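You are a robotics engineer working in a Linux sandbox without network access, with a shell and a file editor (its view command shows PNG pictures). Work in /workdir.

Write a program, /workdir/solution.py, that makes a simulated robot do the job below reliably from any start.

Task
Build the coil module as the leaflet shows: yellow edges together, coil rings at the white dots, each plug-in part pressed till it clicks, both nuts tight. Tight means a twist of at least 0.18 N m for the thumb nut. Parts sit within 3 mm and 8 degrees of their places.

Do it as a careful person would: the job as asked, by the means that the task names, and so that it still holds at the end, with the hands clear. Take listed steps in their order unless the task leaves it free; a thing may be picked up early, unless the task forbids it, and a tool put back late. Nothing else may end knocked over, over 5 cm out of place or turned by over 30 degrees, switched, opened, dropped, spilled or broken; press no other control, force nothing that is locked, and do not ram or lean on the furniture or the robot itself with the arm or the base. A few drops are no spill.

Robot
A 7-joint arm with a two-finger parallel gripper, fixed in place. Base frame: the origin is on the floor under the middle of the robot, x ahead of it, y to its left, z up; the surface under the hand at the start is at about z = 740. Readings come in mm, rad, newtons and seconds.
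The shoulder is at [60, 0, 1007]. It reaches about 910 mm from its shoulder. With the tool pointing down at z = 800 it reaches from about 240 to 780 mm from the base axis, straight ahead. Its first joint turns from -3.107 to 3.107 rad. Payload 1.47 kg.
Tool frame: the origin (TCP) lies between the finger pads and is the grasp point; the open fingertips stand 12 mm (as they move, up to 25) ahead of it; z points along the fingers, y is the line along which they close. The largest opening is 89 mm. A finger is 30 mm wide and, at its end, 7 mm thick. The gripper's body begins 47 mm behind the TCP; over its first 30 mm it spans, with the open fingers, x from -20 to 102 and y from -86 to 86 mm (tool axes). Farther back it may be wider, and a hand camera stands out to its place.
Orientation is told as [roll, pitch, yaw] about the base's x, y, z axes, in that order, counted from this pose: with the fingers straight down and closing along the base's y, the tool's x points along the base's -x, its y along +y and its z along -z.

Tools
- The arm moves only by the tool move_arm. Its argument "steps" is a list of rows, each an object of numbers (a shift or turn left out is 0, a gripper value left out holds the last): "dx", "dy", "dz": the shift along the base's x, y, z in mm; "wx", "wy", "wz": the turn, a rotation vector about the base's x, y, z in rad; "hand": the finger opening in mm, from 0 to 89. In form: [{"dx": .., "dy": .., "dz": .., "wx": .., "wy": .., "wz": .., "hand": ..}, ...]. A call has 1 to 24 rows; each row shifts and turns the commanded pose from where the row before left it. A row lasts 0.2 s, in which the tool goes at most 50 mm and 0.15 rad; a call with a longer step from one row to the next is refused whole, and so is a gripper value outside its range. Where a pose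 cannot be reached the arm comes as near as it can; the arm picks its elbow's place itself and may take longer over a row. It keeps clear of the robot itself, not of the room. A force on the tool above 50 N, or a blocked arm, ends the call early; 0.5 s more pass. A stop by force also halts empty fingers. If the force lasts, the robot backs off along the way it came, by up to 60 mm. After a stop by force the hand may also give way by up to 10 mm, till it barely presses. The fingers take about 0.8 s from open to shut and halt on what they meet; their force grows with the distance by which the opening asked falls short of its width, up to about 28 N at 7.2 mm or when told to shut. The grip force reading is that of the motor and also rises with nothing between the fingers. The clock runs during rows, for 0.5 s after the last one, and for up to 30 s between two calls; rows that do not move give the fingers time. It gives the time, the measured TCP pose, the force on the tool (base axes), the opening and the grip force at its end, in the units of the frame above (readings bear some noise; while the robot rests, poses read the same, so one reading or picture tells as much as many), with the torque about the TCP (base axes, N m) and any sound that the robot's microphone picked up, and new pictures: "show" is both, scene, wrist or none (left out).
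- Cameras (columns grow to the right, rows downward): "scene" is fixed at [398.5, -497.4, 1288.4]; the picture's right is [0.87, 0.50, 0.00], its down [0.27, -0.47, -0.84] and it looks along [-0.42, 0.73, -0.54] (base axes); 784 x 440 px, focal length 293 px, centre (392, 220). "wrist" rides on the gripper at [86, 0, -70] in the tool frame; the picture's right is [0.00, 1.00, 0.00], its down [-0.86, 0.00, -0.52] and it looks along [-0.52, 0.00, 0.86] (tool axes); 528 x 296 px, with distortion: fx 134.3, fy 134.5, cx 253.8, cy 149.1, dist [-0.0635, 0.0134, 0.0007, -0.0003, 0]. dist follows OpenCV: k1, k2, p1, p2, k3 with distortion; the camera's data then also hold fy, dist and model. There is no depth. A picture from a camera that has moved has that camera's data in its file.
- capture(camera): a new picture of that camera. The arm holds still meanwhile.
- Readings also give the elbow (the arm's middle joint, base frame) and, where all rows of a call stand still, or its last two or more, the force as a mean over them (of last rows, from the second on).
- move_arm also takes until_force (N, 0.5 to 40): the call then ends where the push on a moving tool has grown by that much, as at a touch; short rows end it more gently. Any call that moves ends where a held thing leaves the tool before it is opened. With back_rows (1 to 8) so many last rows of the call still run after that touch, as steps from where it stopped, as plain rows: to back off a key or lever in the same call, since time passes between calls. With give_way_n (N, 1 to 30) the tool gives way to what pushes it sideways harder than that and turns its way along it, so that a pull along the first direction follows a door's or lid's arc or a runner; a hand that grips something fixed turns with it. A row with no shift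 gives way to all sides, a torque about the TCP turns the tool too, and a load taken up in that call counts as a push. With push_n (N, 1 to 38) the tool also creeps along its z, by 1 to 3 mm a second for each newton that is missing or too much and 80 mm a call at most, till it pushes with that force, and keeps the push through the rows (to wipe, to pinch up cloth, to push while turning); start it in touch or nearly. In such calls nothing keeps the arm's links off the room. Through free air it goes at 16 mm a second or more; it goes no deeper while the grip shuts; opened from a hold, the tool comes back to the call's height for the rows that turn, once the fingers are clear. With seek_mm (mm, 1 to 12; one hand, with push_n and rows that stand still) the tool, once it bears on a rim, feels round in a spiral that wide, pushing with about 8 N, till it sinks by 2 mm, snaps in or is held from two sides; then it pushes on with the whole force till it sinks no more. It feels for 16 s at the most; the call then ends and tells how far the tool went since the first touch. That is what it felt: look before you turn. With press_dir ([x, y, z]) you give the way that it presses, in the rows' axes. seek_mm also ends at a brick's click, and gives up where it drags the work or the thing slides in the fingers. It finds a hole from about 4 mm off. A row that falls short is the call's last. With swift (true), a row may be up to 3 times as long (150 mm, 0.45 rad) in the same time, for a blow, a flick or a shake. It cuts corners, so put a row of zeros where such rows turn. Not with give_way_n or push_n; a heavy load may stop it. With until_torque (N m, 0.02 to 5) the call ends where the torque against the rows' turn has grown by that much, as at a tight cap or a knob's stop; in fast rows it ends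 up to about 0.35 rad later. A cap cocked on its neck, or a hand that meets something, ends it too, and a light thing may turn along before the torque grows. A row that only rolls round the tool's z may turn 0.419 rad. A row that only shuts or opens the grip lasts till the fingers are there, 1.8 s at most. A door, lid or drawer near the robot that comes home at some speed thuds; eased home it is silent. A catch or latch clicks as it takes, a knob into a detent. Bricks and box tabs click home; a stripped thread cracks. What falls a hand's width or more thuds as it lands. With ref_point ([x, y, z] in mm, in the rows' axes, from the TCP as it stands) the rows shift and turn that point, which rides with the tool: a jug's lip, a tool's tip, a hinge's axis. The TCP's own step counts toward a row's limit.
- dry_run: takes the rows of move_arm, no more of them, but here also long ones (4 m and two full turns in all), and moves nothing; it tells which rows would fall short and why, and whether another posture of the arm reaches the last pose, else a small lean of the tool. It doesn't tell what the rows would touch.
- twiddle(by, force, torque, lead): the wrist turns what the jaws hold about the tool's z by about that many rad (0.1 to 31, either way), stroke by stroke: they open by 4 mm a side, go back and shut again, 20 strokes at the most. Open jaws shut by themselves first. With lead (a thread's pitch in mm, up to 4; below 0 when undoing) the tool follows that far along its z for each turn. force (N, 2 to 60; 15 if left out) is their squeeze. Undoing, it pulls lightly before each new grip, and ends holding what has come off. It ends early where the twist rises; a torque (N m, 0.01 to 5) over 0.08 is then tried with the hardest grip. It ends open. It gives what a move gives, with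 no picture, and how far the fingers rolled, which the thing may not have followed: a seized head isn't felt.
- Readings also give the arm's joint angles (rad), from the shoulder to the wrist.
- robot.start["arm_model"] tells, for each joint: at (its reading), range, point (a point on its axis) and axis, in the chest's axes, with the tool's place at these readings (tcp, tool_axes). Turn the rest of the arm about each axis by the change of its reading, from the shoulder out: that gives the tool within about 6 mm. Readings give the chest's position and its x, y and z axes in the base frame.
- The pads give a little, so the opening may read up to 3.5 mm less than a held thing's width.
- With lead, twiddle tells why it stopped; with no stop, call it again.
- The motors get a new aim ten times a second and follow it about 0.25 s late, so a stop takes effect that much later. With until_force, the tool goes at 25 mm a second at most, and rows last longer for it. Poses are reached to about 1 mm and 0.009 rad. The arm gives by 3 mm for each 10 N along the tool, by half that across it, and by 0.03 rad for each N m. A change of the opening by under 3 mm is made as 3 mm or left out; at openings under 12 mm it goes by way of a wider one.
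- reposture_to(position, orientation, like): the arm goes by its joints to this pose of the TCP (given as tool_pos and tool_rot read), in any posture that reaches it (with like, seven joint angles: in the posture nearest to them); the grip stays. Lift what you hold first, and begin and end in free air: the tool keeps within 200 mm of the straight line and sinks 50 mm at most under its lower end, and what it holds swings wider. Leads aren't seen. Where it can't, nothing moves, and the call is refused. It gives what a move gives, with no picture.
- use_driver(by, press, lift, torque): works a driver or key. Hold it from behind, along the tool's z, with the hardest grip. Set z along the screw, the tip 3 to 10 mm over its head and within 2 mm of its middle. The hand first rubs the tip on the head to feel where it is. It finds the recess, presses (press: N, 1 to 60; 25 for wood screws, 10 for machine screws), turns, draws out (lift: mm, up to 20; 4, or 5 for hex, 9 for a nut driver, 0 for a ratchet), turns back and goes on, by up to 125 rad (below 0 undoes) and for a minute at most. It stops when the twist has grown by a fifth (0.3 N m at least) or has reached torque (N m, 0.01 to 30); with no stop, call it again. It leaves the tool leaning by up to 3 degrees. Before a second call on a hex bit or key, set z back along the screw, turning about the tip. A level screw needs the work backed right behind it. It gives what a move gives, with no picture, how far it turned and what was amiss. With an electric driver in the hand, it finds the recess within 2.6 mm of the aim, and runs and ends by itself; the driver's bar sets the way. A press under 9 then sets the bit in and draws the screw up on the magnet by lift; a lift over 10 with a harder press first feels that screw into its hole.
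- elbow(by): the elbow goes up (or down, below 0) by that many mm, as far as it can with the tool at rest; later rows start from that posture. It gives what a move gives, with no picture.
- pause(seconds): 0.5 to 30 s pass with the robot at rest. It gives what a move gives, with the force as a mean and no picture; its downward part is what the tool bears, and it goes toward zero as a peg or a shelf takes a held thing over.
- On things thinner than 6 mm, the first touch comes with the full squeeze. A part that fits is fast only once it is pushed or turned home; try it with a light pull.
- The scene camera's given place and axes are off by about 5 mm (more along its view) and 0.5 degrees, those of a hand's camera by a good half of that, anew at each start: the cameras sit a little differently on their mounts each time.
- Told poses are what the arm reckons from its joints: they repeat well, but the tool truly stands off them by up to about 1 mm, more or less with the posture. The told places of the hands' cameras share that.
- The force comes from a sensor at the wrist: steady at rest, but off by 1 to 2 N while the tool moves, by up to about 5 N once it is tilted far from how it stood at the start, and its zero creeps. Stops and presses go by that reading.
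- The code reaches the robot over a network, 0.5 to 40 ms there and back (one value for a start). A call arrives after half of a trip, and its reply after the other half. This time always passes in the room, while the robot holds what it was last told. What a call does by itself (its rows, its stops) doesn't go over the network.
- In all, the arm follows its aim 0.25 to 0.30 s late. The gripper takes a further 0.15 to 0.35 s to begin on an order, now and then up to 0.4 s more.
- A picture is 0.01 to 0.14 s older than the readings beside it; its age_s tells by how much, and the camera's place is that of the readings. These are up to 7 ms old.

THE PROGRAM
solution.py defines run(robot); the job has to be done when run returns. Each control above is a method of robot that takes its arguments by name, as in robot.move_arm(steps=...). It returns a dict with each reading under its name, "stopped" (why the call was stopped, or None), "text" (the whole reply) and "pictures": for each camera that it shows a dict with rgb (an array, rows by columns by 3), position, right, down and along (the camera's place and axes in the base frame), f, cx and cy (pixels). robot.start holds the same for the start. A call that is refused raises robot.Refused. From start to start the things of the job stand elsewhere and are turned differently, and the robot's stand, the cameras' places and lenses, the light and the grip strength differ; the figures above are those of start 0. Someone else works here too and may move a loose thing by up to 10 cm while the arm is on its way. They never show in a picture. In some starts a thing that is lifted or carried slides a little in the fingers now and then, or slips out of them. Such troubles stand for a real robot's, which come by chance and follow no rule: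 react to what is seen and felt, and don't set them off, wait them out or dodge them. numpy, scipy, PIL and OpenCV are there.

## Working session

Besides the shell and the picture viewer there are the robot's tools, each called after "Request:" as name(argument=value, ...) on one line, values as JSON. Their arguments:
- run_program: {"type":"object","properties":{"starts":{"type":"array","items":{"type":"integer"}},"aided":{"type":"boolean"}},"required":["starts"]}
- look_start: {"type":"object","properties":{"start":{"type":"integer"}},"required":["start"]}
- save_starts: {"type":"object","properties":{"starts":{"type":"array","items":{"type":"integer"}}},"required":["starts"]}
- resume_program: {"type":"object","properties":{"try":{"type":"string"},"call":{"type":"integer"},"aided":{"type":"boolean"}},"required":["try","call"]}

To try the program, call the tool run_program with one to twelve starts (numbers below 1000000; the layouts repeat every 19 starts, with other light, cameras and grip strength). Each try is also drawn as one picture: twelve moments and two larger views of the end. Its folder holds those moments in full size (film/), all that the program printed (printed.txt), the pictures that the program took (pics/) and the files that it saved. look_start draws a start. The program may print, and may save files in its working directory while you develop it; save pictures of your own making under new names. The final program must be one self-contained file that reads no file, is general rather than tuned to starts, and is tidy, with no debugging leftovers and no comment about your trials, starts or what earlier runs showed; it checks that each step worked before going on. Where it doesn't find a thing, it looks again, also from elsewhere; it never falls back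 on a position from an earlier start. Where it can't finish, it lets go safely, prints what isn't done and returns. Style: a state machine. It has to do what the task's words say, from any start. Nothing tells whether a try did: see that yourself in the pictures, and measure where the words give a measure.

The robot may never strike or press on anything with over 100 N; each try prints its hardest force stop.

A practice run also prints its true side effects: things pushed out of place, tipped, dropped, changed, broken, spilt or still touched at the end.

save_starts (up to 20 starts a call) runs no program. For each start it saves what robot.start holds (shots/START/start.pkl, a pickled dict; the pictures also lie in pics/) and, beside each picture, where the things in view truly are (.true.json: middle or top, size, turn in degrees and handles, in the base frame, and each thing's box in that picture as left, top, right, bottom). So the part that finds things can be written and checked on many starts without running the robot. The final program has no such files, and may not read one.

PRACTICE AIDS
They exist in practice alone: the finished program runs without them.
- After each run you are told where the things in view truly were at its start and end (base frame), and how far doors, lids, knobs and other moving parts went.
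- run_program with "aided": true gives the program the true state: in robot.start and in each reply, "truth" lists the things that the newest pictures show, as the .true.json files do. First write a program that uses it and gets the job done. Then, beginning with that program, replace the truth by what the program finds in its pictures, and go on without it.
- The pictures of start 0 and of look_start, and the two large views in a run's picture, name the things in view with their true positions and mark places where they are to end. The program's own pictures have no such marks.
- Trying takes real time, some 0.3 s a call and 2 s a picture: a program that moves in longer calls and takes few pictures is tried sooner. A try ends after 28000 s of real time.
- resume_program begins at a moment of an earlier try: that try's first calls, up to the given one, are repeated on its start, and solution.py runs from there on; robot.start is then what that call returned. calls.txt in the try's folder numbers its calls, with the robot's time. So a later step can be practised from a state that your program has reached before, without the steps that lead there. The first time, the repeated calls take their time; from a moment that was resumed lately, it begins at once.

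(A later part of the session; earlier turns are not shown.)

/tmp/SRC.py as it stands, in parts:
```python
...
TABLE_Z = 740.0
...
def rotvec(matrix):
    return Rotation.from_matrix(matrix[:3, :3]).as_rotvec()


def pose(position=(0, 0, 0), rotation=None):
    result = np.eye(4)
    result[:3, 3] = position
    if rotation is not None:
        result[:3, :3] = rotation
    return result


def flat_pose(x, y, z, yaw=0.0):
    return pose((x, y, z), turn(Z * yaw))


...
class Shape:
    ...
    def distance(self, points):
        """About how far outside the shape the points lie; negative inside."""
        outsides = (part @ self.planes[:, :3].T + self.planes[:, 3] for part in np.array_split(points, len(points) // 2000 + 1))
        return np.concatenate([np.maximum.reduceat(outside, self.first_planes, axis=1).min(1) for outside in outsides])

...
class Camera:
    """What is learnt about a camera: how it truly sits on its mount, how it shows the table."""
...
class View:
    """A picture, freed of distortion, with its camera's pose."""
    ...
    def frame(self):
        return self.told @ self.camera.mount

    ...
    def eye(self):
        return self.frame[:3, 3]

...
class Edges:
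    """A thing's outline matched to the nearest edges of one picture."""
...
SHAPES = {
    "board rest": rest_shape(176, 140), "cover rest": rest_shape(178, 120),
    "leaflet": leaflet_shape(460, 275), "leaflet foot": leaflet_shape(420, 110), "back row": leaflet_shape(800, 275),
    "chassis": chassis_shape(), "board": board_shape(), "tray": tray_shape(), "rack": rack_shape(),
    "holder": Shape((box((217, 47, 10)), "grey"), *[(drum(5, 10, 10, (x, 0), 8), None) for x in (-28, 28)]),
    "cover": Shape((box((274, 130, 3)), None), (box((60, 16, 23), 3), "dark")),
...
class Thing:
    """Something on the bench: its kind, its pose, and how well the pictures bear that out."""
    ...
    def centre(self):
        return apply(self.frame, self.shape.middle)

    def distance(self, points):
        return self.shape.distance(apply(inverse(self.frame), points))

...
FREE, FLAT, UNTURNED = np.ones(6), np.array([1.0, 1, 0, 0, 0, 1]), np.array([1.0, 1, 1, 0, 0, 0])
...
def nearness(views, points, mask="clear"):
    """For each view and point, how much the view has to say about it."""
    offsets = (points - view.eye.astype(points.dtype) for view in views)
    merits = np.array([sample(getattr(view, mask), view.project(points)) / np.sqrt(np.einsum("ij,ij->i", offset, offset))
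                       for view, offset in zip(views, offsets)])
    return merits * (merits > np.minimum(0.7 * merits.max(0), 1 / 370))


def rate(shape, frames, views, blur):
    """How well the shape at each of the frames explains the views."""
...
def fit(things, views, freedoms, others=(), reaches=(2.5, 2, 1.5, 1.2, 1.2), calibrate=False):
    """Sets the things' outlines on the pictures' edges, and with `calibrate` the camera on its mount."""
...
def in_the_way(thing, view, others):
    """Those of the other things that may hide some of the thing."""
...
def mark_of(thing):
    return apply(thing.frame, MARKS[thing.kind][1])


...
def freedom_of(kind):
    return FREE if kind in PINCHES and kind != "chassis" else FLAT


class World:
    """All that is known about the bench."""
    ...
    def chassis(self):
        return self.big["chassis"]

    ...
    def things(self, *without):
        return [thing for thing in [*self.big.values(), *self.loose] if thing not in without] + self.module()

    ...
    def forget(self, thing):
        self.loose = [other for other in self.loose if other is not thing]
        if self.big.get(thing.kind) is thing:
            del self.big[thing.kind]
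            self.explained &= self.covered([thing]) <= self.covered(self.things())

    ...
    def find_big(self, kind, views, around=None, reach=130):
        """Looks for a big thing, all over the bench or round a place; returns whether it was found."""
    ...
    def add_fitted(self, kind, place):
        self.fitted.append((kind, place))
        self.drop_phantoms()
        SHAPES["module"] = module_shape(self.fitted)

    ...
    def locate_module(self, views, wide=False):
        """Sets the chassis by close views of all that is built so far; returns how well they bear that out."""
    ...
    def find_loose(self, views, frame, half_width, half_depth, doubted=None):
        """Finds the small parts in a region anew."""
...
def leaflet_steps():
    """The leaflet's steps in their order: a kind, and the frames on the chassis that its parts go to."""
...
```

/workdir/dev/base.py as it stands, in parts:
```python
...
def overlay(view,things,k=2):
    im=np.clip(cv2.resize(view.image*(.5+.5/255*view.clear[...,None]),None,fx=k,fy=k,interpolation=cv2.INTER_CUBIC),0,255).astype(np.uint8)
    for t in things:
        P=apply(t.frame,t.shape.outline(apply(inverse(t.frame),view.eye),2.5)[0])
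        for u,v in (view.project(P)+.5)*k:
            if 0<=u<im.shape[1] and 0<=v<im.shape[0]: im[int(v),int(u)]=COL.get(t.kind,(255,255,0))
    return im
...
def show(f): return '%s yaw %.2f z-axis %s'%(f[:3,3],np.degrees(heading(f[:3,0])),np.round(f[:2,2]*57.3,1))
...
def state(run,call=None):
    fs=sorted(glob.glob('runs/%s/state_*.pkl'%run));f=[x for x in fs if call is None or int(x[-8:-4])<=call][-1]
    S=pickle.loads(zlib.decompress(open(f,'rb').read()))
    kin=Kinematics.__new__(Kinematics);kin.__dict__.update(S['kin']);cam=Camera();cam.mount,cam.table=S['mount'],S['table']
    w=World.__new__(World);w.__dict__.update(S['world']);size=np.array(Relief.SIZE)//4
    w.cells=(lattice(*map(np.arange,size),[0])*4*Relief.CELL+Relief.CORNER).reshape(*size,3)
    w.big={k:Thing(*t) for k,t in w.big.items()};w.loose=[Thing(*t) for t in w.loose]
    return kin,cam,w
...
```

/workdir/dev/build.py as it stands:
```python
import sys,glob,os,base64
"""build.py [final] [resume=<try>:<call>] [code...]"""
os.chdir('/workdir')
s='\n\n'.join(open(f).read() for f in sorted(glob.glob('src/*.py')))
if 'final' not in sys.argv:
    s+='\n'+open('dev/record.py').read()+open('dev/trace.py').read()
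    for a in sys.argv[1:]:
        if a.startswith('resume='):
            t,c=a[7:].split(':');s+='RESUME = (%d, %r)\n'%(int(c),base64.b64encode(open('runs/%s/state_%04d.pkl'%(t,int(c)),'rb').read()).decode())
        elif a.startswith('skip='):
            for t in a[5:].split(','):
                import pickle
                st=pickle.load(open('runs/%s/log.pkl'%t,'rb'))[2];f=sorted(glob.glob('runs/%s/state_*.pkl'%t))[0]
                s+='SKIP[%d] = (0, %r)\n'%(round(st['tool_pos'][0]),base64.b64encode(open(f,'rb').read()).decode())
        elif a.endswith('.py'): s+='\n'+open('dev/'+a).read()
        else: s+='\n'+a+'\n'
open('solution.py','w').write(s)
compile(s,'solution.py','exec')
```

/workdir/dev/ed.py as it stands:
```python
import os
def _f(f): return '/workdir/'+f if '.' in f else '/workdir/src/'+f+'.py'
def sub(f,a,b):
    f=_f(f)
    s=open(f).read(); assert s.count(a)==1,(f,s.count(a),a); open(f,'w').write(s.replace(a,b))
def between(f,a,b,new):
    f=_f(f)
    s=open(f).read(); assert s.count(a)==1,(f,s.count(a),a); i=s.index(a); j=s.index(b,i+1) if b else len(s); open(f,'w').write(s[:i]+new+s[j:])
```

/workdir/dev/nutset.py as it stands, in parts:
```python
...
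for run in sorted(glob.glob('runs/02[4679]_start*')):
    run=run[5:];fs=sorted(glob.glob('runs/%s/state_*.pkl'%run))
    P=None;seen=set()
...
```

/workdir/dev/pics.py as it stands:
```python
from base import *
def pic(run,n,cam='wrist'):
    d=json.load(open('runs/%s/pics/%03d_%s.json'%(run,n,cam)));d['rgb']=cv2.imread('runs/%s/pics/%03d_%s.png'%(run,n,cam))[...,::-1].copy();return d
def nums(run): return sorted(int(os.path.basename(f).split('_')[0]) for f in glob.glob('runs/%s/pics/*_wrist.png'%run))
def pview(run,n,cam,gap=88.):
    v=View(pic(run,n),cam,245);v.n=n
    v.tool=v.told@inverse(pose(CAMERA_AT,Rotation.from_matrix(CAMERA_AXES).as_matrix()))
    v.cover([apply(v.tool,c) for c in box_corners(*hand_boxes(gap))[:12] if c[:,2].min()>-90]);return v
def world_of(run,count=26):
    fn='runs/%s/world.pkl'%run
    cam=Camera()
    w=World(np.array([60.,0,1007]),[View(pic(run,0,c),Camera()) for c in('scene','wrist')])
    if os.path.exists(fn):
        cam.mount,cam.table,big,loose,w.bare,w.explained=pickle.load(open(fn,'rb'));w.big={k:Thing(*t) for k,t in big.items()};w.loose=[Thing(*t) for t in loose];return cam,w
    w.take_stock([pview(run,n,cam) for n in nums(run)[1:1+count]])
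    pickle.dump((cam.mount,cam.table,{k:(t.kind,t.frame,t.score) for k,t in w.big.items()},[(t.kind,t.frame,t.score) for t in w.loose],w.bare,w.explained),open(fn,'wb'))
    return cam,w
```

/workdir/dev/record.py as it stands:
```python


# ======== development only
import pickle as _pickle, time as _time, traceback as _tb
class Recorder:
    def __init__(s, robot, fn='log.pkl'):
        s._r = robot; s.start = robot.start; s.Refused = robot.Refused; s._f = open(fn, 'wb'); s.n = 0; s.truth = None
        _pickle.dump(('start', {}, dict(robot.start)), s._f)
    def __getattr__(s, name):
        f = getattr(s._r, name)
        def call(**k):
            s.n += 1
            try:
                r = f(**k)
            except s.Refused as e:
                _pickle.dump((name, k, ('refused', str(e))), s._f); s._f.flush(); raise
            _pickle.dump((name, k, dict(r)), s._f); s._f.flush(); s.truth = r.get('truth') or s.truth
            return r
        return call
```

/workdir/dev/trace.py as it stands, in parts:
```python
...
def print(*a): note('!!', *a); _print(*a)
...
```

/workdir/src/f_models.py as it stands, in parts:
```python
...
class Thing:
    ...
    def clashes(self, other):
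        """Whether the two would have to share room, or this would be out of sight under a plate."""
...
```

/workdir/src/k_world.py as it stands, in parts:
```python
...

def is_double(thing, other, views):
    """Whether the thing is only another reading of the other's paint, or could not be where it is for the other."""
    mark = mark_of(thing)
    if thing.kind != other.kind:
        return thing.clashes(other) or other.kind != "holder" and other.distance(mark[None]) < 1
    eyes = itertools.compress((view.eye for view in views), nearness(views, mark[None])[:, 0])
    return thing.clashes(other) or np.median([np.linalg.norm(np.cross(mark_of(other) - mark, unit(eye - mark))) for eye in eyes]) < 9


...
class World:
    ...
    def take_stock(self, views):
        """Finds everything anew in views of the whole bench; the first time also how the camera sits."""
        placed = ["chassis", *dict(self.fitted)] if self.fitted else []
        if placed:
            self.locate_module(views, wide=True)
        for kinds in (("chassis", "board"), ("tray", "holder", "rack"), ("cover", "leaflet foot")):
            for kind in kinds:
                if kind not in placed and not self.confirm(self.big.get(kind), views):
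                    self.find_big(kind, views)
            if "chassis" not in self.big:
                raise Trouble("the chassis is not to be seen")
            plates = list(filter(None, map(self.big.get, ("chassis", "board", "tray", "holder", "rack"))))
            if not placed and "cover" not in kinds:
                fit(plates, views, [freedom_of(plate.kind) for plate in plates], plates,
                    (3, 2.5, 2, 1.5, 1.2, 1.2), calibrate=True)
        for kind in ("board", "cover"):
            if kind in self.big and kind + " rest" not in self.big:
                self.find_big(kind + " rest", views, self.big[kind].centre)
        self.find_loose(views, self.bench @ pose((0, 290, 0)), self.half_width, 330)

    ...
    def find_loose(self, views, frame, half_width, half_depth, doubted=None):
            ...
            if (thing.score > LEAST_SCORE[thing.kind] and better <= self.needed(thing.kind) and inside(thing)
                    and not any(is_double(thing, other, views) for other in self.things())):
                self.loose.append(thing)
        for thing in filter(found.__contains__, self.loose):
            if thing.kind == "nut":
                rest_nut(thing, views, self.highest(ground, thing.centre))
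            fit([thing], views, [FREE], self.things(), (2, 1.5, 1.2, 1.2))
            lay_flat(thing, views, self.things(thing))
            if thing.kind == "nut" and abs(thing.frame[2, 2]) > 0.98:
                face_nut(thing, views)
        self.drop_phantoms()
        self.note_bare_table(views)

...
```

```bash
cd /workdir; cut -c1-200 runs/033_start20/trace.txt; cd dev; export OMP_NUM_THREADS=1; cat > x.py <<'EOF'
from pics import *
cam,w=world_of('030_start34')
print([(t.kind,round(float(t.score),2),t.centre.round(1).tolist()) for t in w.things() if t.kind in('sleeve','cover','capacitor','relay','chassis','board') or t.kind=='coil' and t.frame[2,2]>.9])
V=[pview('030_start34',n,cam) for n in (84,86,89)]
w.locate_module(V,wide=True)
tr=Thing('chassis',flat_pose(301,491.5,740,math.radians(-45)))
print(rate(SHAPES['chassis'],np.array([w.chassis.frame,tr.frame]),V,.8))
f=Thing('chassis',tr.frame.copy());fit([f],V,[FREE],w.loose,(2,1.5,1.2,1.2));print(show(f.frame),rate(SHAPES['chassis'],f.frame[None],V,.8))
cv2.imwrite('/tmp/m.png',np.vstack([np.hstack([overlay(v,[t],2)[:440,250:850] for v in V]) for t in (w.chassis,tr)])[...,::-1])
EOF
python x.py
```

```text
[68 t=122 r=0] choose
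[68 t=122 r=0] inspect
    nut 0.57 at [299.7 372.2 752.1] tilt 90 
[78 t=141 r=19] plan
    stop nut w26 o38/38 lean 15>75 c2.2 hold [  0.  -17.1  24.2]
[78 t=141 r=21] pick
      84 {'until_force': 6} F[0.3 0.1 0.3] gap 38.4   
      85 0.0 F[ 0.5 -0.1  1.1] gap 25.2   
[86 t=161 r=34] carry
      in_hand by 1 [-2.4  0.   0.1] [ 0.  -1.1  0. ]
[92 t=171 r=47] set_down
      93 {'until_force': 3} F[-0.3  1.3 -0.5] gap 25.2 left 7.2 off [ 0.2 -0.1]  #6: touch was asked; the commanded pose now lies on the row's line, as far along as the tool got 
      94 38.0 F[ 0.2  1.1 -1.2] gap 38.4 left 7.2 off [ 0.2 -0.1]   
[95 t=175 r=50] inspect
    nut 0.81 at [602.7  54.4 747.7] tilt 0 
[110 t=200 r=71] plan
HALT
END 171 MB 11 s cpu 0
[('chassis', 0.61, [299.5, 494.3, 796.5]), ('board', 0.56, [140.9, 803.7, 771.7]), ('cover', 0.48, [586.4, 275.5, 772.4]), ('sleeve', 0.49, [238.0, 301.0, 788.5]), ('relay', 0.47, [407.1, 271.8, 746.5]), ('relay', 0.43, [331.1, 137.5, 746.0]), ('sleeve', 0.43, [114.1, 431.7, 788.1]), ('capacitor', 0.41, [267.3, 351.9, 748.8]), ('capacitor', 0.4, [297.5, 184.4, 748.3]), ('coil', 0.39, [59.2, 550.7, 783.4]), ('coil', 0.39, [10.6, 589.6, 784.1])]
[0.61 0.57]
[301.43 492.   738.67] yaw -45.02 z-axis [0.4 0.1] [0.58]
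```

View /tmp/m.png

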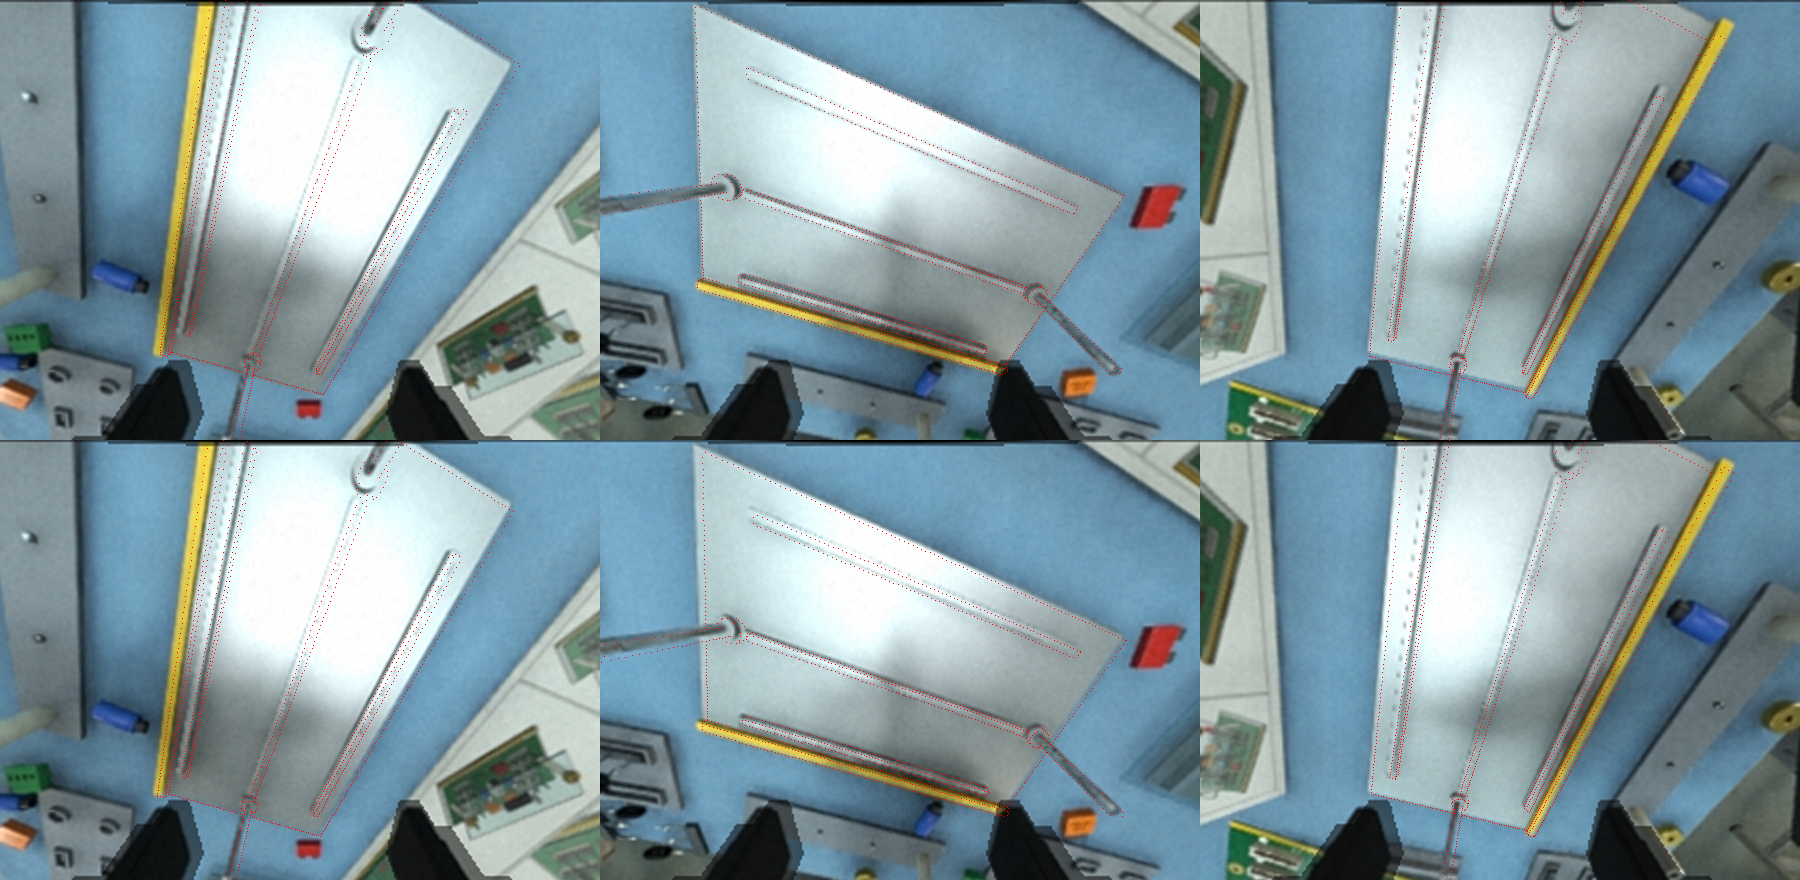

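```bash
cd /workdir/dev; export OMP_NUM_THREADS=1; cat > x.py <<'EOF'
from pics import *
run='030_start34'
cam,w=world_of(run)
V=[pview(run,n,cam) for n in nums(run)[1:27]]
print([pic(run,v.n)['age_s'] for v in V])
plates=[w.big[k] for k in ('chassis','board','tray','holder','rack') if k in w.big]
def rep(): print('mount',cam.mount[:3,3],np.degrees(rotvec(cam.mount)),[(p.kind[:4],p.centre.round(1).tolist(),round(float(rate(p.shape,p.frame[None],V,.8)[0]),2)) for p in plates])
rep()
for reaches in ((4,4,3,3,2.5,2,1.5,1.2,1.2),(2,1.5,1.2,1.2)):
    fit(plates,V,[freedom_of(p.kind) for p in plates],plates,reaches,calibrate=True);rep()
for v in V:
    r=[]
    for p in plates:
        if nearness(V,p.centre[None],'within')[V.index(v),0]:
            e=Edges(p,v,2.5,in_the_way(p,v,plates));W=e.weights
            if W.sum()>10: r.append('%s %.2f'%(p.kind[:4],np.sqrt((W*e.misses**2).sum()/W.sum())))
    print(v.n,r,end='; ')
EOF
python x.py
```

```text
[0.03, 0.028, 0.046, 0.028, 0.043, 0.025, 0.053, 0.038, 0.032, 0.025, 0.031, 0.054, 0.03, 0.036, 0.029, 0.029, 0.037, 0.046, 0.027, 0.034, 0.052, 0.05, 0.031, 0.046, 0.051, 0.043]
mount [ 1.    1.76 -2.56] [ 0.17  0.3  -0.2 ] [('chas', [299.5, 494.3, 796.5], 0.65), ('boar', [140.9, 803.7, 771.7], 0.59), ('tray', [388.3, 188.2, 748.7], 0.5), ('hold', [178.9, 368.2, 750.0], 0.45), ('rack', [-28.4, 590.9, 748.8], 0.46)]
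mount [ 2.65  2.24 -2.32] [-0.02  0.41 -0.07] [('chas', [300.0, 492.1, 796.5], 0.7), ('boar', [143.0, 802.3, 771.8], 0.62), ('tray', [390.5, 187.3, 748.7], 0.59), ('hold', [176.9, 365.3, 750.0], 0.59), ('rack', [-29.0, 588.9, 748.8], 0.55)]
mount [ 3.34  2.18 -1.45] [-0.15  0.32 -0.04] [('chas', [300.2, 491.4, 796.5], 0.71), ('boar', [143.4, 801.6, 771.0], 0.63), ('tray', [390.9, 186.5, 748.7], 0.62), ('hold', [177.0, 365.0, 750.0], 0.61), ('rack', [-29.4, 588.0, 748.8], 0.61)]
6 ['rack 0.45']; 8 ['rack 0.40']; 11 ['hold 0.57', 'rack 0.52']; 13 ['hold 0.62']; 18 ['chas 0.60', 'tray 0.59', 'hold 0.59']; 20 ['tray 0.53']; 22 ['tray 0.59']; 25 []; 27 ['chas 0.45', 'tray 0.50']; 30 ['chas 0.41', 'hold 0.55']; 32 ['chas 0.39']; 34 ['chas 0.48', 'boar 0.40', 'rack 0.63']; 37 ['boar 0.40', 'rack 0.55']; 43 ['boar 0.45', 'rack 0.83']; 46 ['chas 0.60']; 50 ['chas 0.37', 'hold 0.56']; 53 ['chas 0.47', 'hold 0.60']; 56 ['tray 0.56']; 58 ['tray 0.56']; 64 []; 67 ['tray 0.37']; 69 ['tray 0.50']; 74 ['chas 0.44', 'hold 0.49']; 76 ['chas 0.46', 'hold 0.39', 'rack 0.45']; 78 ['rack 0.48']; 81 ['rack 0.59']; 
```

```bash
cd /workdir/dev; export OMP_NUM_THREADS=1; cat > x.py <<'EOF'
from pics import *
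for run in sys.argv[1:]:
    cam=Camera();w=World(np.array([60.,0,1007]),[View(pic(run,0,c),Camera()) for c in('scene','wrist')])
    V=[pview(run,n,cam) for n in nums(run)[1:27]]
    for k in ('chassis','board'): w.find_big(k,V)
    def rep(tag): print(run[-2:],tag,'mount',cam.mount[:3,3],np.degrees(rotvec(cam.mount)),plates[0].centre.round(1)[:2],[round(float(rate(p.shape,p.frame[None],V,.8)[0]),2) for p in plates],'%.0fs'%(time.process_time()-t0),flush=True)
    old=(3,2.5,2,1.5,1.2,1.2)
    plates=[w.big[k] for k in ('chassis','board')];t0=time.process_time()
    fit(plates,V,[freedom_of(p.kind) for p in plates],plates,old,calibrate=True)
    for k in ('tray','holder','rack'): w.find_big(k,V)
    plates=[w.big[k] for k in ('chassis','board','tray','holder','rack') if k in w.big]
    fit(plates,V,[freedom_of(p.kind) for p in plates],plates,old,calibrate=True);rep('old')
    for i in range(3):
        t0=time.process_time();fit(plates,V,[freedom_of(p.kind) for p in plates],plates,(3,3,2.5,2.5,2,2,1.5,1.2) if i<2 else (1.2,)*6,calibrate=True);rep('+%d '%i)
EOF
(python x.py 030_start34 030_start27 > /tmp/a.out & python x.py 030_start20 030_start26 >/tmp/b.out; wait); cat /tmp/a.out /tmp/b.out
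```

```text
34 old mount [ 1.    1.76 -2.56] [ 0.17  0.3  -0.2 ] [299.5 494.3] [0.64, 0.59, 0.49, 0.45, 0.46] 15s
34 +0  mount [ 2.15  2.83 -3.02] [ 0.26  0.37 -0.08] [300.4 493.5] [0.67, 0.61, 0.55, 0.5, 0.5] 2s
34 +1  mount [ 3.28  2.28 -0.91] [-0.18  0.34 -0.06] [300.4 491.1] [0.71, 0.63, 0.62, 0.62, 0.62] 2s
34 +2  mount [ 3.14  2.12 -0.53] [-0.22  0.36 -0.05] [300.5 491. ] [0.71, 0.63, 0.62, 0.61, 0.63] 2s
27 old mount [-0.91  0.31 -0.65] [0.01 0.35 0.12] [476.6 456.1] [0.7, 0.68, 0.65, 0.55, 0.56] 16s
27 +0  mount [-0.92  0.3  -0.65] [0.01 0.36 0.12] [476.6 456.1] [0.7, 0.68, 0.65, 0.55, 0.56] 2s
27 +1  mount [-0.92  0.3  -0.65] [0.01 0.36 0.12] [476.6 456.1] [0.7, 0.68, 0.65, 0.55, 0.56] 2s
27 +2  mount [-0.92  0.34 -0.65] [0.02 0.35 0.12] [476.6 456.1] [0.7, 0.68, 0.65, 0.54, 0.56] 2s
20 old mount [-1.92  3.91  0.19] [0.15 0.13 0.38] [370.9 487.3] [0.72, 0.67, 0.59, 0.6, 0.59] 15s
20 +0  mount [-1.94  3.91  0.18] [0.15 0.14 0.38] [370.9 487.3] [0.72, 0.67, 0.59, 0.6, 0.59] 3s
20 +1  mount [-1.94  3.91  0.18] [0.15 0.14 0.38] [370.9 487.3] [0.72, 0.67, 0.59, 0.6, 0.59] 3s
20 +2  mount [-1.93  3.91  0.19] [0.16 0.13 0.38] [370.9 487.3] [0.72, 0.67, 0.59, 0.59, 0.59] 2s
26 old mount [ 1.97  1.56 -3.99] [-0.55 -0.03  0.01] [461.9 577.2] [0.69, 0.66, 0.52, 0.53, 0.51] 17s
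26 +0  mount [ 1.99  2.79 -4.94] [-0.39 -0.01  0.02] [461.3 576.8] [0.7, 0.66, 0.53, 0.54, 0.52] 3s
26 +1  mount [ 1.99  2.79 -4.95] [-0.39 -0.01  0.02] [461.3 576.8] [0.7, 0.66, 0.53, 0.54, 0.52] 3s
26 +2  mount [ 2.01  2.78 -4.93] [-0.39 -0.01  0.02] [461.3 576.8] [0.7, 0.66, 0.53, 0.54, 0.52] 2s
```

```bash
cd /workdir/dev; export OMP_NUM_THREADS=1; cat > x.py <<'EOF'
from pics import *
for run in sys.argv[1:]:
    if run.startswith('030'):
        cam,w=world_of(run) if run[-2:]!='26' else (Camera(),World(np.array([60.,0,1007]),[View(pic(run,0,c),Camera()) for c in('scene','wrist')]))
        V=[pview(run,n,cam) for n in nums(run)[1:27]]
        if run[-2:]=='26':
            for k in ('chassis','board','tray','holder','rack'): w.find_big(k,V)
    else:
        kin,cam,w=state(run,int(sorted(glob.glob('runs/%s/state_*.pkl'%run))[0][-8:-4]));V=[pview(run,n,cam) for n in nums(run)[1:27]]
    plates=[w.big[k] for k in ('chassis','board','tray','holder','rack') if k in w.big]
    def rep(tag): print(run[-2:],tag,'mount',cam.mount[:3,3],np.degrees(rotvec(cam.mount)),plates[0].centre.round(1)[:2],[round(float(rate(p.shape,p.frame[None],V,.8)[0]),2) for p in plates],flush=True)
    rep('old');fit(plates,V,[freedom_of(p.kind) for p in plates],plates,np.repeat((4,3,2,1.5,1.2),6),calibrate=True);rep('new')
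EOF
(python x.py 030_start34 030_start26 027_start24 029_start43 026_start47 > /tmp/a.out 2>&1 & python x.py 024_start28 024_start29 027_start48 029_start50 027_start31 029_start32 >/tmp/b.out 2>&1; wait); cat /tmp/a.out /tmp/b.out
```

```text
34 old mount [ 1.    1.76 -2.56] [ 0.17  0.3  -0.2 ] [299.5 494.3] [0.65, 0.59, 0.5, 0.45, 0.46]
34 new mount [ 3.16  2.12 -0.51] [-0.21  0.36 -0.05] [300.5 491. ] [0.72, 0.63, 0.63, 0.61, 0.63]
26 old mount [0. 0. 0.] [0. 0. 0.] [462.3 579.1] [0.59, 0.62, 0.41]
26 new mount [ 1.95  2.79 -4.79] [-0.35 -0.01  0.01] [461.2 576.8] [0.7, 0.66, 0.52]
24 old mount [-0.6  -0.56 -1.61] [-0.14 -0.11  0.01] [405.5 397.6] [0.69, 0.58, 0.55, 0.58, 0.6]
24 new mount [-0.56 -0.64 -1.56] [-0.14 -0.11  0.01] [405.4 397.9] [0.69, 0.58, 0.55, 0.57, 0.6]
43 old mount [ 0.83  2.29 -1.28] [-0.18  0.26 -0.2 ] [404.1 397.8] [0.7, 0.61, 0.58, 0.6, 0.61]
43 new mount [ 0.87  2.25 -1.16] [-0.16  0.26 -0.2 ] [404.1 397.5] [0.71, 0.61, 0.58, 0.6, 0.61]
47 old mount [ 0.59 -1.53  3.68] [-0.17  0.02 -0.21] [481.2 457.8] [0.69, 0.64, 0.57, 0.57, 0.51]
47 new mount [ 0.61 -1.62  3.8 ] [-0.16  0.01 -0.21] [481.3 457.8] [0.69, 0.64, 0.57, 0.57, 0.51]
28 old mount [-2.1   2.73 -0.82] [-0.09 -0.16  0.47] [482.3 457.2] [0.69, 0.65, 0.62, 0.61, 0.56]
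28 new mount [-2.25  2.07 -0.79] [-0.15 -0.23  0.46] [482.1 457.4] [0.7, 0.66, 0.61, 0.6, 0.56]
29 old mount [-2.23 -0.27 -4.06] [ 0.05  0.15 -0.13] [397.8 478.4] [0.71, 0.66, 0.56, 0.6, 0.54]
29 new mount [-2.11 -0.35 -3.86] [ 0.07  0.12 -0.14] [398.  478.2] [0.72, 0.66, 0.56, 0.6, 0.54]
48 old mount [ 2.49  2.42 -3.64] [ 0.14  0.21 -0.07] [397.8 478.1] [0.71, 0.66, 0.59, 0.63, 0.56]
48 new mount [ 2.56  2.28 -3.34] [ 0.15  0.2  -0.07] [397.8 478.1] [0.71, 0.66, 0.59, 0.62, 0.56]
50 old mount [0.5  2.46 1.03] [-0.17 -0.08  0.17] [441.4 410.8] [0.71, 0.66, 0.6, 0.61, 0.6]
50 new mount [0.57 2.46 1.2 ] [-0.15 -0.09  0.18] [441.4 410.8] [0.71, 0.66, 0.6, 0.61, 0.6]
31 old mount [ 1.79  1.26 -2.68] [ 0.19 -0.09 -0.13] [440.1 409.8] [0.71, 0.67, 0.63, 0.63, 0.62]
31 new mount [ 1.87  1.15 -2.41] [ 0.21 -0.11 -0.13] [440.1 410. ] [0.72, 0.67, 0.63, 0.62, 0.62]
32 old mount [-0.65  1.36  2.51] [-0.19  0.06  0.14] [473.4 509.9] [0.7, 0.67, 0.62, 0.6, 0.53]
32 new mount [-0.47  1.14  2.8 ] [-0.19  0.03  0.15] [473.6 509.9] [0.71, 0.67, 0.62, 0.6, 0.53]
```

```bash
cd /workdir/dev; export OMP_NUM_THREADS=1; cat > e.py <<'EOF'
from ed import *
sub('k_world','''                    (3, 2.5, 2, 1.5, 1.2, 1.2), calibrate=True)''','''                    np.repeat((4, 3, 2, 1.5, 1.2), 6), calibrate=True)''')
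EOF
python e.py; sed -n 101,131p ../src/f_models.py; cat > x.py <<'EOF'
from pics import *
cam,w=world_of('030_start20')
w.loose=[]
for k in ('board','cover'): w.forget(w.big[k])
for k,ps in leaflet_steps():
    for p in ps[:1 if k=='nut' else 9]: w.add_fitted(k,p)
goal=w.chassis.frame@leaflet_steps()[-1][1][1]
V=[pview('030_start20',n,cam) for n in (1191,1199,1202,1204)]
print([v.eye.round() for v in V],goal[:3,3])
old=Thing('nut',goal.copy(),1.0);w.loose=[old]
_d=is_double
def is_double(t,o,v):
    r=_d(t,o,v)
    if r and t.kind=='nut': print('double',round(t.score,2),t.centre,o.kind,t.clashes(o))
    return r
import base;base.is_double=is_double
w.find_loose(V,pose((*old.centre[:2],TABLE_Z),w.bench[:3,:3]),135,135,doubted=old)
print([(t.kind,round(t.score,2),t.centre,t.frame[:3,2]) for t in w.loose])
EOF
python x.py
```

```text
class Thing:
    """Something on the bench: its kind, its pose, and how well the pictures bear that out."""

    def __init__(self, kind, frame, score=0.0):
        self.kind, self.frame, self.score = kind, frame, score
        self.shape = SHAPES[kind]

    @property
    def centre(self):
        return apply(self.frame, self.shape.middle)

    def distance(self, points):
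        return self.shape.distance(apply(inverse(self.frame), points))

    def hides(self, points, eye):
        back = inverse(self.frame)
        return self.shape.hides(apply(back, points), apply(back, eye))

    def clashes(self, other):
        """Whether the two would have to share room, or this would be out of sight under a plate."""
        if np.linalg.norm(self.centre - other.centre) > self.shape.radius + other.shape.radius:
            return False
        points = apply(self.frame, self.shape.skin[0][::3])
        if self.kind == other.kind:
            return (other.distance(points) < 0.5).mean() > 0.12
        if other.shape.radius < 60:
            return (other.distance(points) < -2.5).mean() > 0.06
        back = inverse(other.frame)
        return other.shape.hides(apply(back, points + 2 * Z), apply(back, self.centre + 900 * Z), pieces=1).mean() > 0.15
[array([421., 432., 940.]), array([491., 366., 943.]), array([ 58., 737., 957.]), array([174., 616., 956.])] [459.24 400.34 843.  ]
double 0.62 [459.37 400.82 845.44] chassis False
double 0.6 [459.54 400.7  849.26] chassis False
double 0.58 [459.09 400.79 846.73] chassis False
double 0.57 [458.23 401.7  849.87] chassis False
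double 0.55 [459.17 400.91 848.95] chassis False
[]
```

```bash
cd /workdir/dev; export OMP_NUM_THREADS=1; cat > e.py <<'EOF'
from ed import *
sub('k_world','''        return thing.clashes(other) or other.kind != "holder" and other.distance(mark[None]) < 1
''','''        return thing.clashes(other) or other.distance(mark[None]) < 1 and not is_pegged(thing, other)
''')
sub('k_world','''def is_double(thing, other, views):''','''def is_pegged(thing, plate):
    """Whether the thing may well sit on a peg of the holder or on a stud of the chassis."""
    mark = mark_of(thing)
    high_and_sure = thing.kind in ("sleeve", "nut") and thing.score > 0.52 and mark[2] > TABLE_Z + 40
    return plate.distance(mark[None]) < 1 and (plate.kind == "holder" or plate.kind == "chassis" and high_and_sure)


def is_double(thing, other, views):''')
sub('k_world','''abs(thing.frame[2, 2]) > 0.98:
''','''abs(thing.frame[2, 2]) > 0.98 and not is_pegged(thing, self.chassis):
''')
EOF
python e.py; python x.py | tail -2; cd ..; python - <<'EOF'
import glob,re
L=[]
for f in sorted(glob.glob('runs/02[4679]_*/trace.txt')):
    t=open(f).read().split('\n');last=''
    for i,l in enumerate(t):
        if l.strip().startswith('stop '): last=l.strip()
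        if l.endswith('set_down') and i+1<len(t):
            m=re.search(r'F(\[.*?\]).*left (\S+)',t[i+1])
            if m: L.append((float(m[2]),f[5:16],last[:42],m[1]))
L.sort(reverse=True);print(len(L))
for x in L[:14]: print(x)
print([x[0] for x in L[14:]])
EOF
```

```text
double 0.55 [459.17 400.91 848.95] nut True
[('nut', np.float64(0.62), array([459.31, 400.77, 845.57]), array([ 0.07, -0.04,  1.  ]))]
232
(11.2, '029_start50', 'stop coil w7 o15/19 lean 2>83 c4.2 hold [1', '[ 0.5 -1.   1.1]')
(11.2, '026_start22', 'stop fuse w29 o34/37 lean 31>60 c5.9 hold ', '[1.1 0.8 0. ]')
(8.3, '029_start43', 'stop fuse w29 o41/41 lean 57>30 c2.3 hold ', '[-0.3 -0.5  0.3]')
(8.1, '029_start43', 'stop fuse w29 o41/41 lean 57>30 c2.3 hold ', '[ 0.1 -0.1  0.3]')
(7.8, '024_start28', 'stop coil w7 o19/19 lean 22>83 c5.2 hold [', '[1.  0.5 0.5]')
(7.8, '024_start19', 'stop fuse w29 o41/41 lean 57>30 c2.7 hold ', '[ 0.3 -1.   0.9]')
(7.6, '026_start21', 'stop fuse w29 o41/41 lean 42>45 c4.0 hold ', '[-0.2 -0.7  0.8]')
(7.3, '026_start23', 'stop fuse w29 o41/41 lean 49>38 c2.6 hold ', '[ 0.6 -0.5  1.5]')
(7.3, '024_start28', 'stop coil w7 o19/19 lean 2>83 c2.9 hold [1', '[ 0.3 -0.4  0.3]')
(7.2, '024_start28', 'stop fuse w29 o41/37 lean 27>60 c15.9 hold', '[-0.2 -1.9  0.4]')
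(7.1, '027_start48', 'stop fuse w29 o41/41 lean 57>30 c2.4 hold ', '[-0.4 -0.1 -0.5]')
(7.1, '026_start21', 'stop coil w7 o19/19 lean 2>83 c3.5 hold [1', '[ 0.2 -0.9  1.3]')
(6.9, '029_start50', 'stop fuse w29 o41/41 lean 57>30 c2.4 hold ', '[-0.1  0.2  1. ]')
(6.8, '029_start43', 'stop fuse w29 o41/41 lean 57>30 c2.3 hold ', '[0.2 0.1 0.3]')
[6.8, 6.6, 6.6, 6.4, 6.3, 6.3, 6.2, 6.1, 6.1, 5.9, 5.8, 5.7, 5.6, 5.4, 5.2, 5.1, 5.0, 4.9, 4.8, 4.8, 4.6, 4.6, 4.6, 4.6, 4.5, 4.4, 4.4, 4.4, 4.0, 4.0, 3.7, 3.6, 3.6, 3.5, 3.4, 3.4, 3.3, 3.2, 3.1, 3.1, 2.9, 2.9, 2.6, 2.4, 2.0, 1.7, 1.7, 1.6, 1.6, 1.5, 1.5, 1.4, 1.3, 1.2, 1.2, 1.1, 1.1, 1.0, 0.9, 0.9, 0.9, 0.9, 0.8, 0.8, 0.8, 0.7, 0.7, 0.7, 0.7, 0.7, 0.7, 0.5, 0.5, 0.5, 0.5, 0.5, 0.5, 0.4, 0.3, 0.3, 0.3, 0.3, 0.3, 0.3, 0.3, 0.2, 0.2, 0.2, 0.2, 0.2, 0.2, 0.1, 0.1, 0.1, 0.1, 0.1, 0.1, 0.1, 0.1, 0.1, 0.0, -0.0, -0.0, -0.0, 0.0, -0.1, -0.1, -0.1, -0.1, -0.2, -0.2, -0.2, -0.3, -0.3, -0.3, -0.3, -0.3, -0.3, -0.4, -0.4, -0.4, -0.4, -0.5, -0.5, -0.5, -0.5, -0.6, -0.6, -0.6, -0.7, -0.7, -0.7, -0.7, -0.7, -0.8, -0.8, -0.8, -0.8, -0.9, -0.9, -0.9, -0.9, -0.9, -1.0, -1.0, -1.0, -1.0, -1.1, -1.1, -1.1, -1.2, -1.2, -1.2, -1.2, -1.3, -1.3, -1.3, -1.3, -1.4, -1.4, -1.4, -1.5, -1.5, -1.6, -1.6, -1.6, -1.7, -1.7, -1.7, -1.8, -1.8, -1.8, -1.9, -1.9, -1.9, -1.9, -2.0, -2.0, -2.0, -2.0, -2.1, -2.1, -2.1, -2.2, -2.2, -2.3, -2.3, -2.3, -2.4, -2.4, -2.4, -2.4, -2.5, -2.5, -2.6, -2.7, -2.7, -2.7, -2.9, -2.9, -3.2, -3.2, -3.2, -3.4, -3.5, -3.6, -3.6, -3.9, -4.1, -4.3, -4.3, -4.3, -4.5, -4.7, -4.7, -5.6, -5.8, -5.8]
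```

```bash
cd /workdir; for f in runs/02[679]_*/trace.txt; do echo $f $(grep -o "r=[0-9]*" $f | tail -1) $(tail -1 $f) $(stat -c %y $(dirname $f)/film.png | cut -c12-19); done; ls -l --time-style=full-iso runs/030_*/film.png | cut -c34-; python dev/build.py final; cp solution.py old/final_034.py; python -c "
import ast,re
src=open('solution.py').read();t=ast.parse(src)
names=[n.name for n in ast.walk(t) if isinstance(n,(ast.FunctionDef,ast.ClassDef))]+[x.id for n in t.body if isinstance(n,ast.Assign) for tg in n.targets for x in ast.walk(tg) if isinstance(x,ast.Name)]
print([n for n in set(names) if len(re.findall(r'\b'+n+r'\b',src))<2], max(map(len,src.splitlines())))"; diff old/final_030.py solution.py
```

```text
runs/026_start21/trace.txt r=3455 END 492 MB 313 s cpu 20 00:00:00
runs/026_start22/trace.txt r=3617 END 502 MB 333 s cpu 20 00:00:00
runs/026_start23/trace.txt r=4091 END 502 MB 328 s cpu 20 00:00:00
runs/026_start47/trace.txt r=4280 END 510 MB 416 s cpu 20 00:00:00
runs/027_start24/trace.txt r=1770 END 511 MB 222 s cpu 8 00:00:00
runs/027_start30/trace.txt r=4353 END 495 MB 353 s cpu 20 00:00:00
runs/027_start31/trace.txt r=5953 END 486 MB 434 s cpu 20 00:00:00
runs/027_start48/trace.txt r=3620 END 482 MB 364 s cpu 20 00:00:00
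runs/029_start32/trace.txt r=5230 END 491 MB 281 s cpu 20 00:00:00
runs/029_start33/trace.txt r=5433 END 486 MB 304 s cpu 20 00:00:00
runs/029_start43/trace.txt r=4690 END 505 MB 433 s cpu 14 00:00:00
runs/029_start50/trace.txt r=5398 END 494 MB 342 s cpu 20 00:00:00
1970-01-01 00:00:00.000000000 +0000 runs/030_start20/film.png
1970-01-01 00:00:00.000000000 +0000 runs/030_start26/film.png
1970-01-01 00:00:00.000000000 +0000 runs/030_start27/film.png
1970-01-01 00:00:00.000000000 +0000 runs/030_start34/film.png
[] 139
653a654
>     "nut's wheel": Shape((drum(25.6, 11.3, 3.7), "yellow")), "nut's bore": Shape((drum(6.1, FILM, 15), "dark")),
696c697
< FREE, FLAT = np.ones(6), np.array([1.0, 1, 0, 0, 0, 1])
---
> FREE, FLAT, UNTURNED = np.ones(6), np.array([1.0, 1, 0, 0, 0, 1]), np.array([1.0, 1, 1, 0, 0, 0])
707c708,709
< ASKEW = Rotation.from_euler("ZXY", lattice(np.arange(0, 360, 6), *[np.arange(-30, 31, 10)] * 2), degrees=True).as_matrix()
---
> ASKEW = Rotation.from_euler("ZYX", lattice(np.arange(0, 360, 6), np.arange(-30, 31, 10), np.arange(-70, 71, 10)), degrees=True).as_matrix()
> ON_RIM = tumbles([90], [0], 15)
865a868,888
> def rest_nut(nut, views, highest):
>     """Lets the nut stand on its rim or lie flat, if that suits the views better."""
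>     rivals = best_guesses("nut", poses(nut.centre - ON_RIM @ nut.shape.middle, ON_RIM), views, FREE, 4, highest)
>     rivals.append(improve("nut", pose(nut.centre - nut.shape.middle), views, FREE, 2.5, highest))
>     best = max([nut, *rivals], key=lambda thing: thing.score)
>     nut.frame, nut.score = best.frame, best.score
> 
> 
> def face_nut(nut, views):
>     """Tells which way up a flat nut lies: with the collar on top, the bore's mouth stands higher than the wheel."""
>     upright = pose(nut.centre - nut.shape.middle)
>     bore = Thing("nut's bore", upright)
>     fit([bore], views, [UNTURNED])
>     wheel = Thing("nut's wheel", shifted(bore.frame, -2.3 * Z))
>     fit([wheel], views, [UNTURNED])
>     if bore.frame[2, 3] - wheel.frame[2, 3] > 2:
>         nut.frame = pose(wheel.frame[:3, 3] + 18.7 * Z, turn(math.pi * X))
>     elif nut.frame[2, 2] < 0:
>         nut.frame = wheel.frame
> 
> 
1397a1421,1427
> def is_pegged(thing, plate):
>     """Whether the thing may well sit on a peg of the holder or on a stud of the chassis."""
>     mark = mark_of(thing)
>     high_and_sure = thing.kind in ("sleeve", "nut") and thing.score > 0.52 and mark[2] > TABLE_Z + 40
>     return plate.distance(mark[None]) < 1 and (plate.kind == "holder" or plate.kind == "chassis" and high_and_sure)
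> 
> 
1402c1432
<         return thing.clashes(other) or other.kind != "holder" and other.distance(mark[None]) < 1
---
>         return thing.clashes(other) or other.distance(mark[None]) < 1 and not is_pegged(thing, other)
1515c1545
<                     (3, 2.5, 2, 1.5, 1.2, 1.2), calibrate=True)
---
>                     np.repeat((4, 3, 2, 1.5, 1.2), 6), calibrate=True)
1606a1637,1638
>             if thing.kind == "nut":
>                 rest_nut(thing, views, self.highest(ground, thing.centre))
1608a1641,1642
>             if thing.kind == "nut" and abs(thing.frame[2, 2]) > 0.98 and not is_pegged(thing, self.chassis):
>                 face_nut(thing, views)
```

```bash
cd /workdir/dev; export OMP_NUM_THREADS=1; rm ../runs/030_start*/world.pkl; cat > x.py <<'EOF'
from pics import *
import collections
for run in sys.argv[1:]:
    cam,w=world_of(run)
    print(run,w.chassis.centre.round(1),dict(collections.Counter(t.kind for t in w.loose)),[(round(float(t.score),2),t.centre.round().tolist(),t.frame[:3,2].round(2).tolist()) for t in w.loose if t.kind=='nut'],sorted(w.big))
EOF
(python x.py 030_start20 030_start26 & python x.py 030_start34 030_start27; wait)
```

```text
030_start34 [300.5 491.  796.5] {'nut': 2, 'relay': 2, 'sleeve': 2, 'fuse': 2, 'capacitor': 2, 'coil': 8, 'terminal': 1} [(0.73, [61.0, 402.0, 747.0], [-0.0, 0.0, 1.0]), (0.73, [161.0, 294.0, 747.0], [-0.0, 0.0, 1.0])] ['board', 'chassis', 'cover', 'cover rest', 'holder', 'leaflet', 'rack', 'tray']
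030_start27 [476.6 456.1 796.5] {'nut': 2, 'relay': 2, 'capacitor': 2, 'sleeve': 2, 'fuse': 1, 'coil': 8, 'terminal': 1} [(0.74, [333.0, 264.0, 748.0], [-0.0, 0.0, 1.0]), (0.73, [364.0, 319.0, 758.0], [0.0, 0.03, 1.0])] ['board', 'chassis', 'cover', 'cover rest', 'holder', 'leaflet', 'rack', 'tray']
030_start20 [370.9 487.4 796.5] {'nut': 2, 'relay': 2, 'sleeve': 2, 'capacitor': 2, 'fuse': 1, 'coil': 8, 'terminal': 1} [(0.71, [127.0, 413.0, 747.0], [-0.0, -0.0, 1.0]), (0.53, [300.0, 372.0, 752.0], [0.7, 0.72, -0.0])] ['board', 'chassis', 'cover', 'cover rest', 'holder', 'leaflet', 'rack', 'tray']
030_start26 [461.3 576.8 796.5] {'nut': 2, 'relay': 2, 'sleeve': 2, 'fuse': 1, 'capacitor': 2, 'coil': 8, 'terminal': 1} [(0.68, [407.0, 424.0, 757.0], [0.02, -0.0, 1.0]), (0.63, [286.0, 458.0, 747.0], [-0.0, -0.0, 1.0])] ['board', 'chassis', 'cover', 'cover rest', 'holder', 'leaflet', 'rack', 'tray']
```

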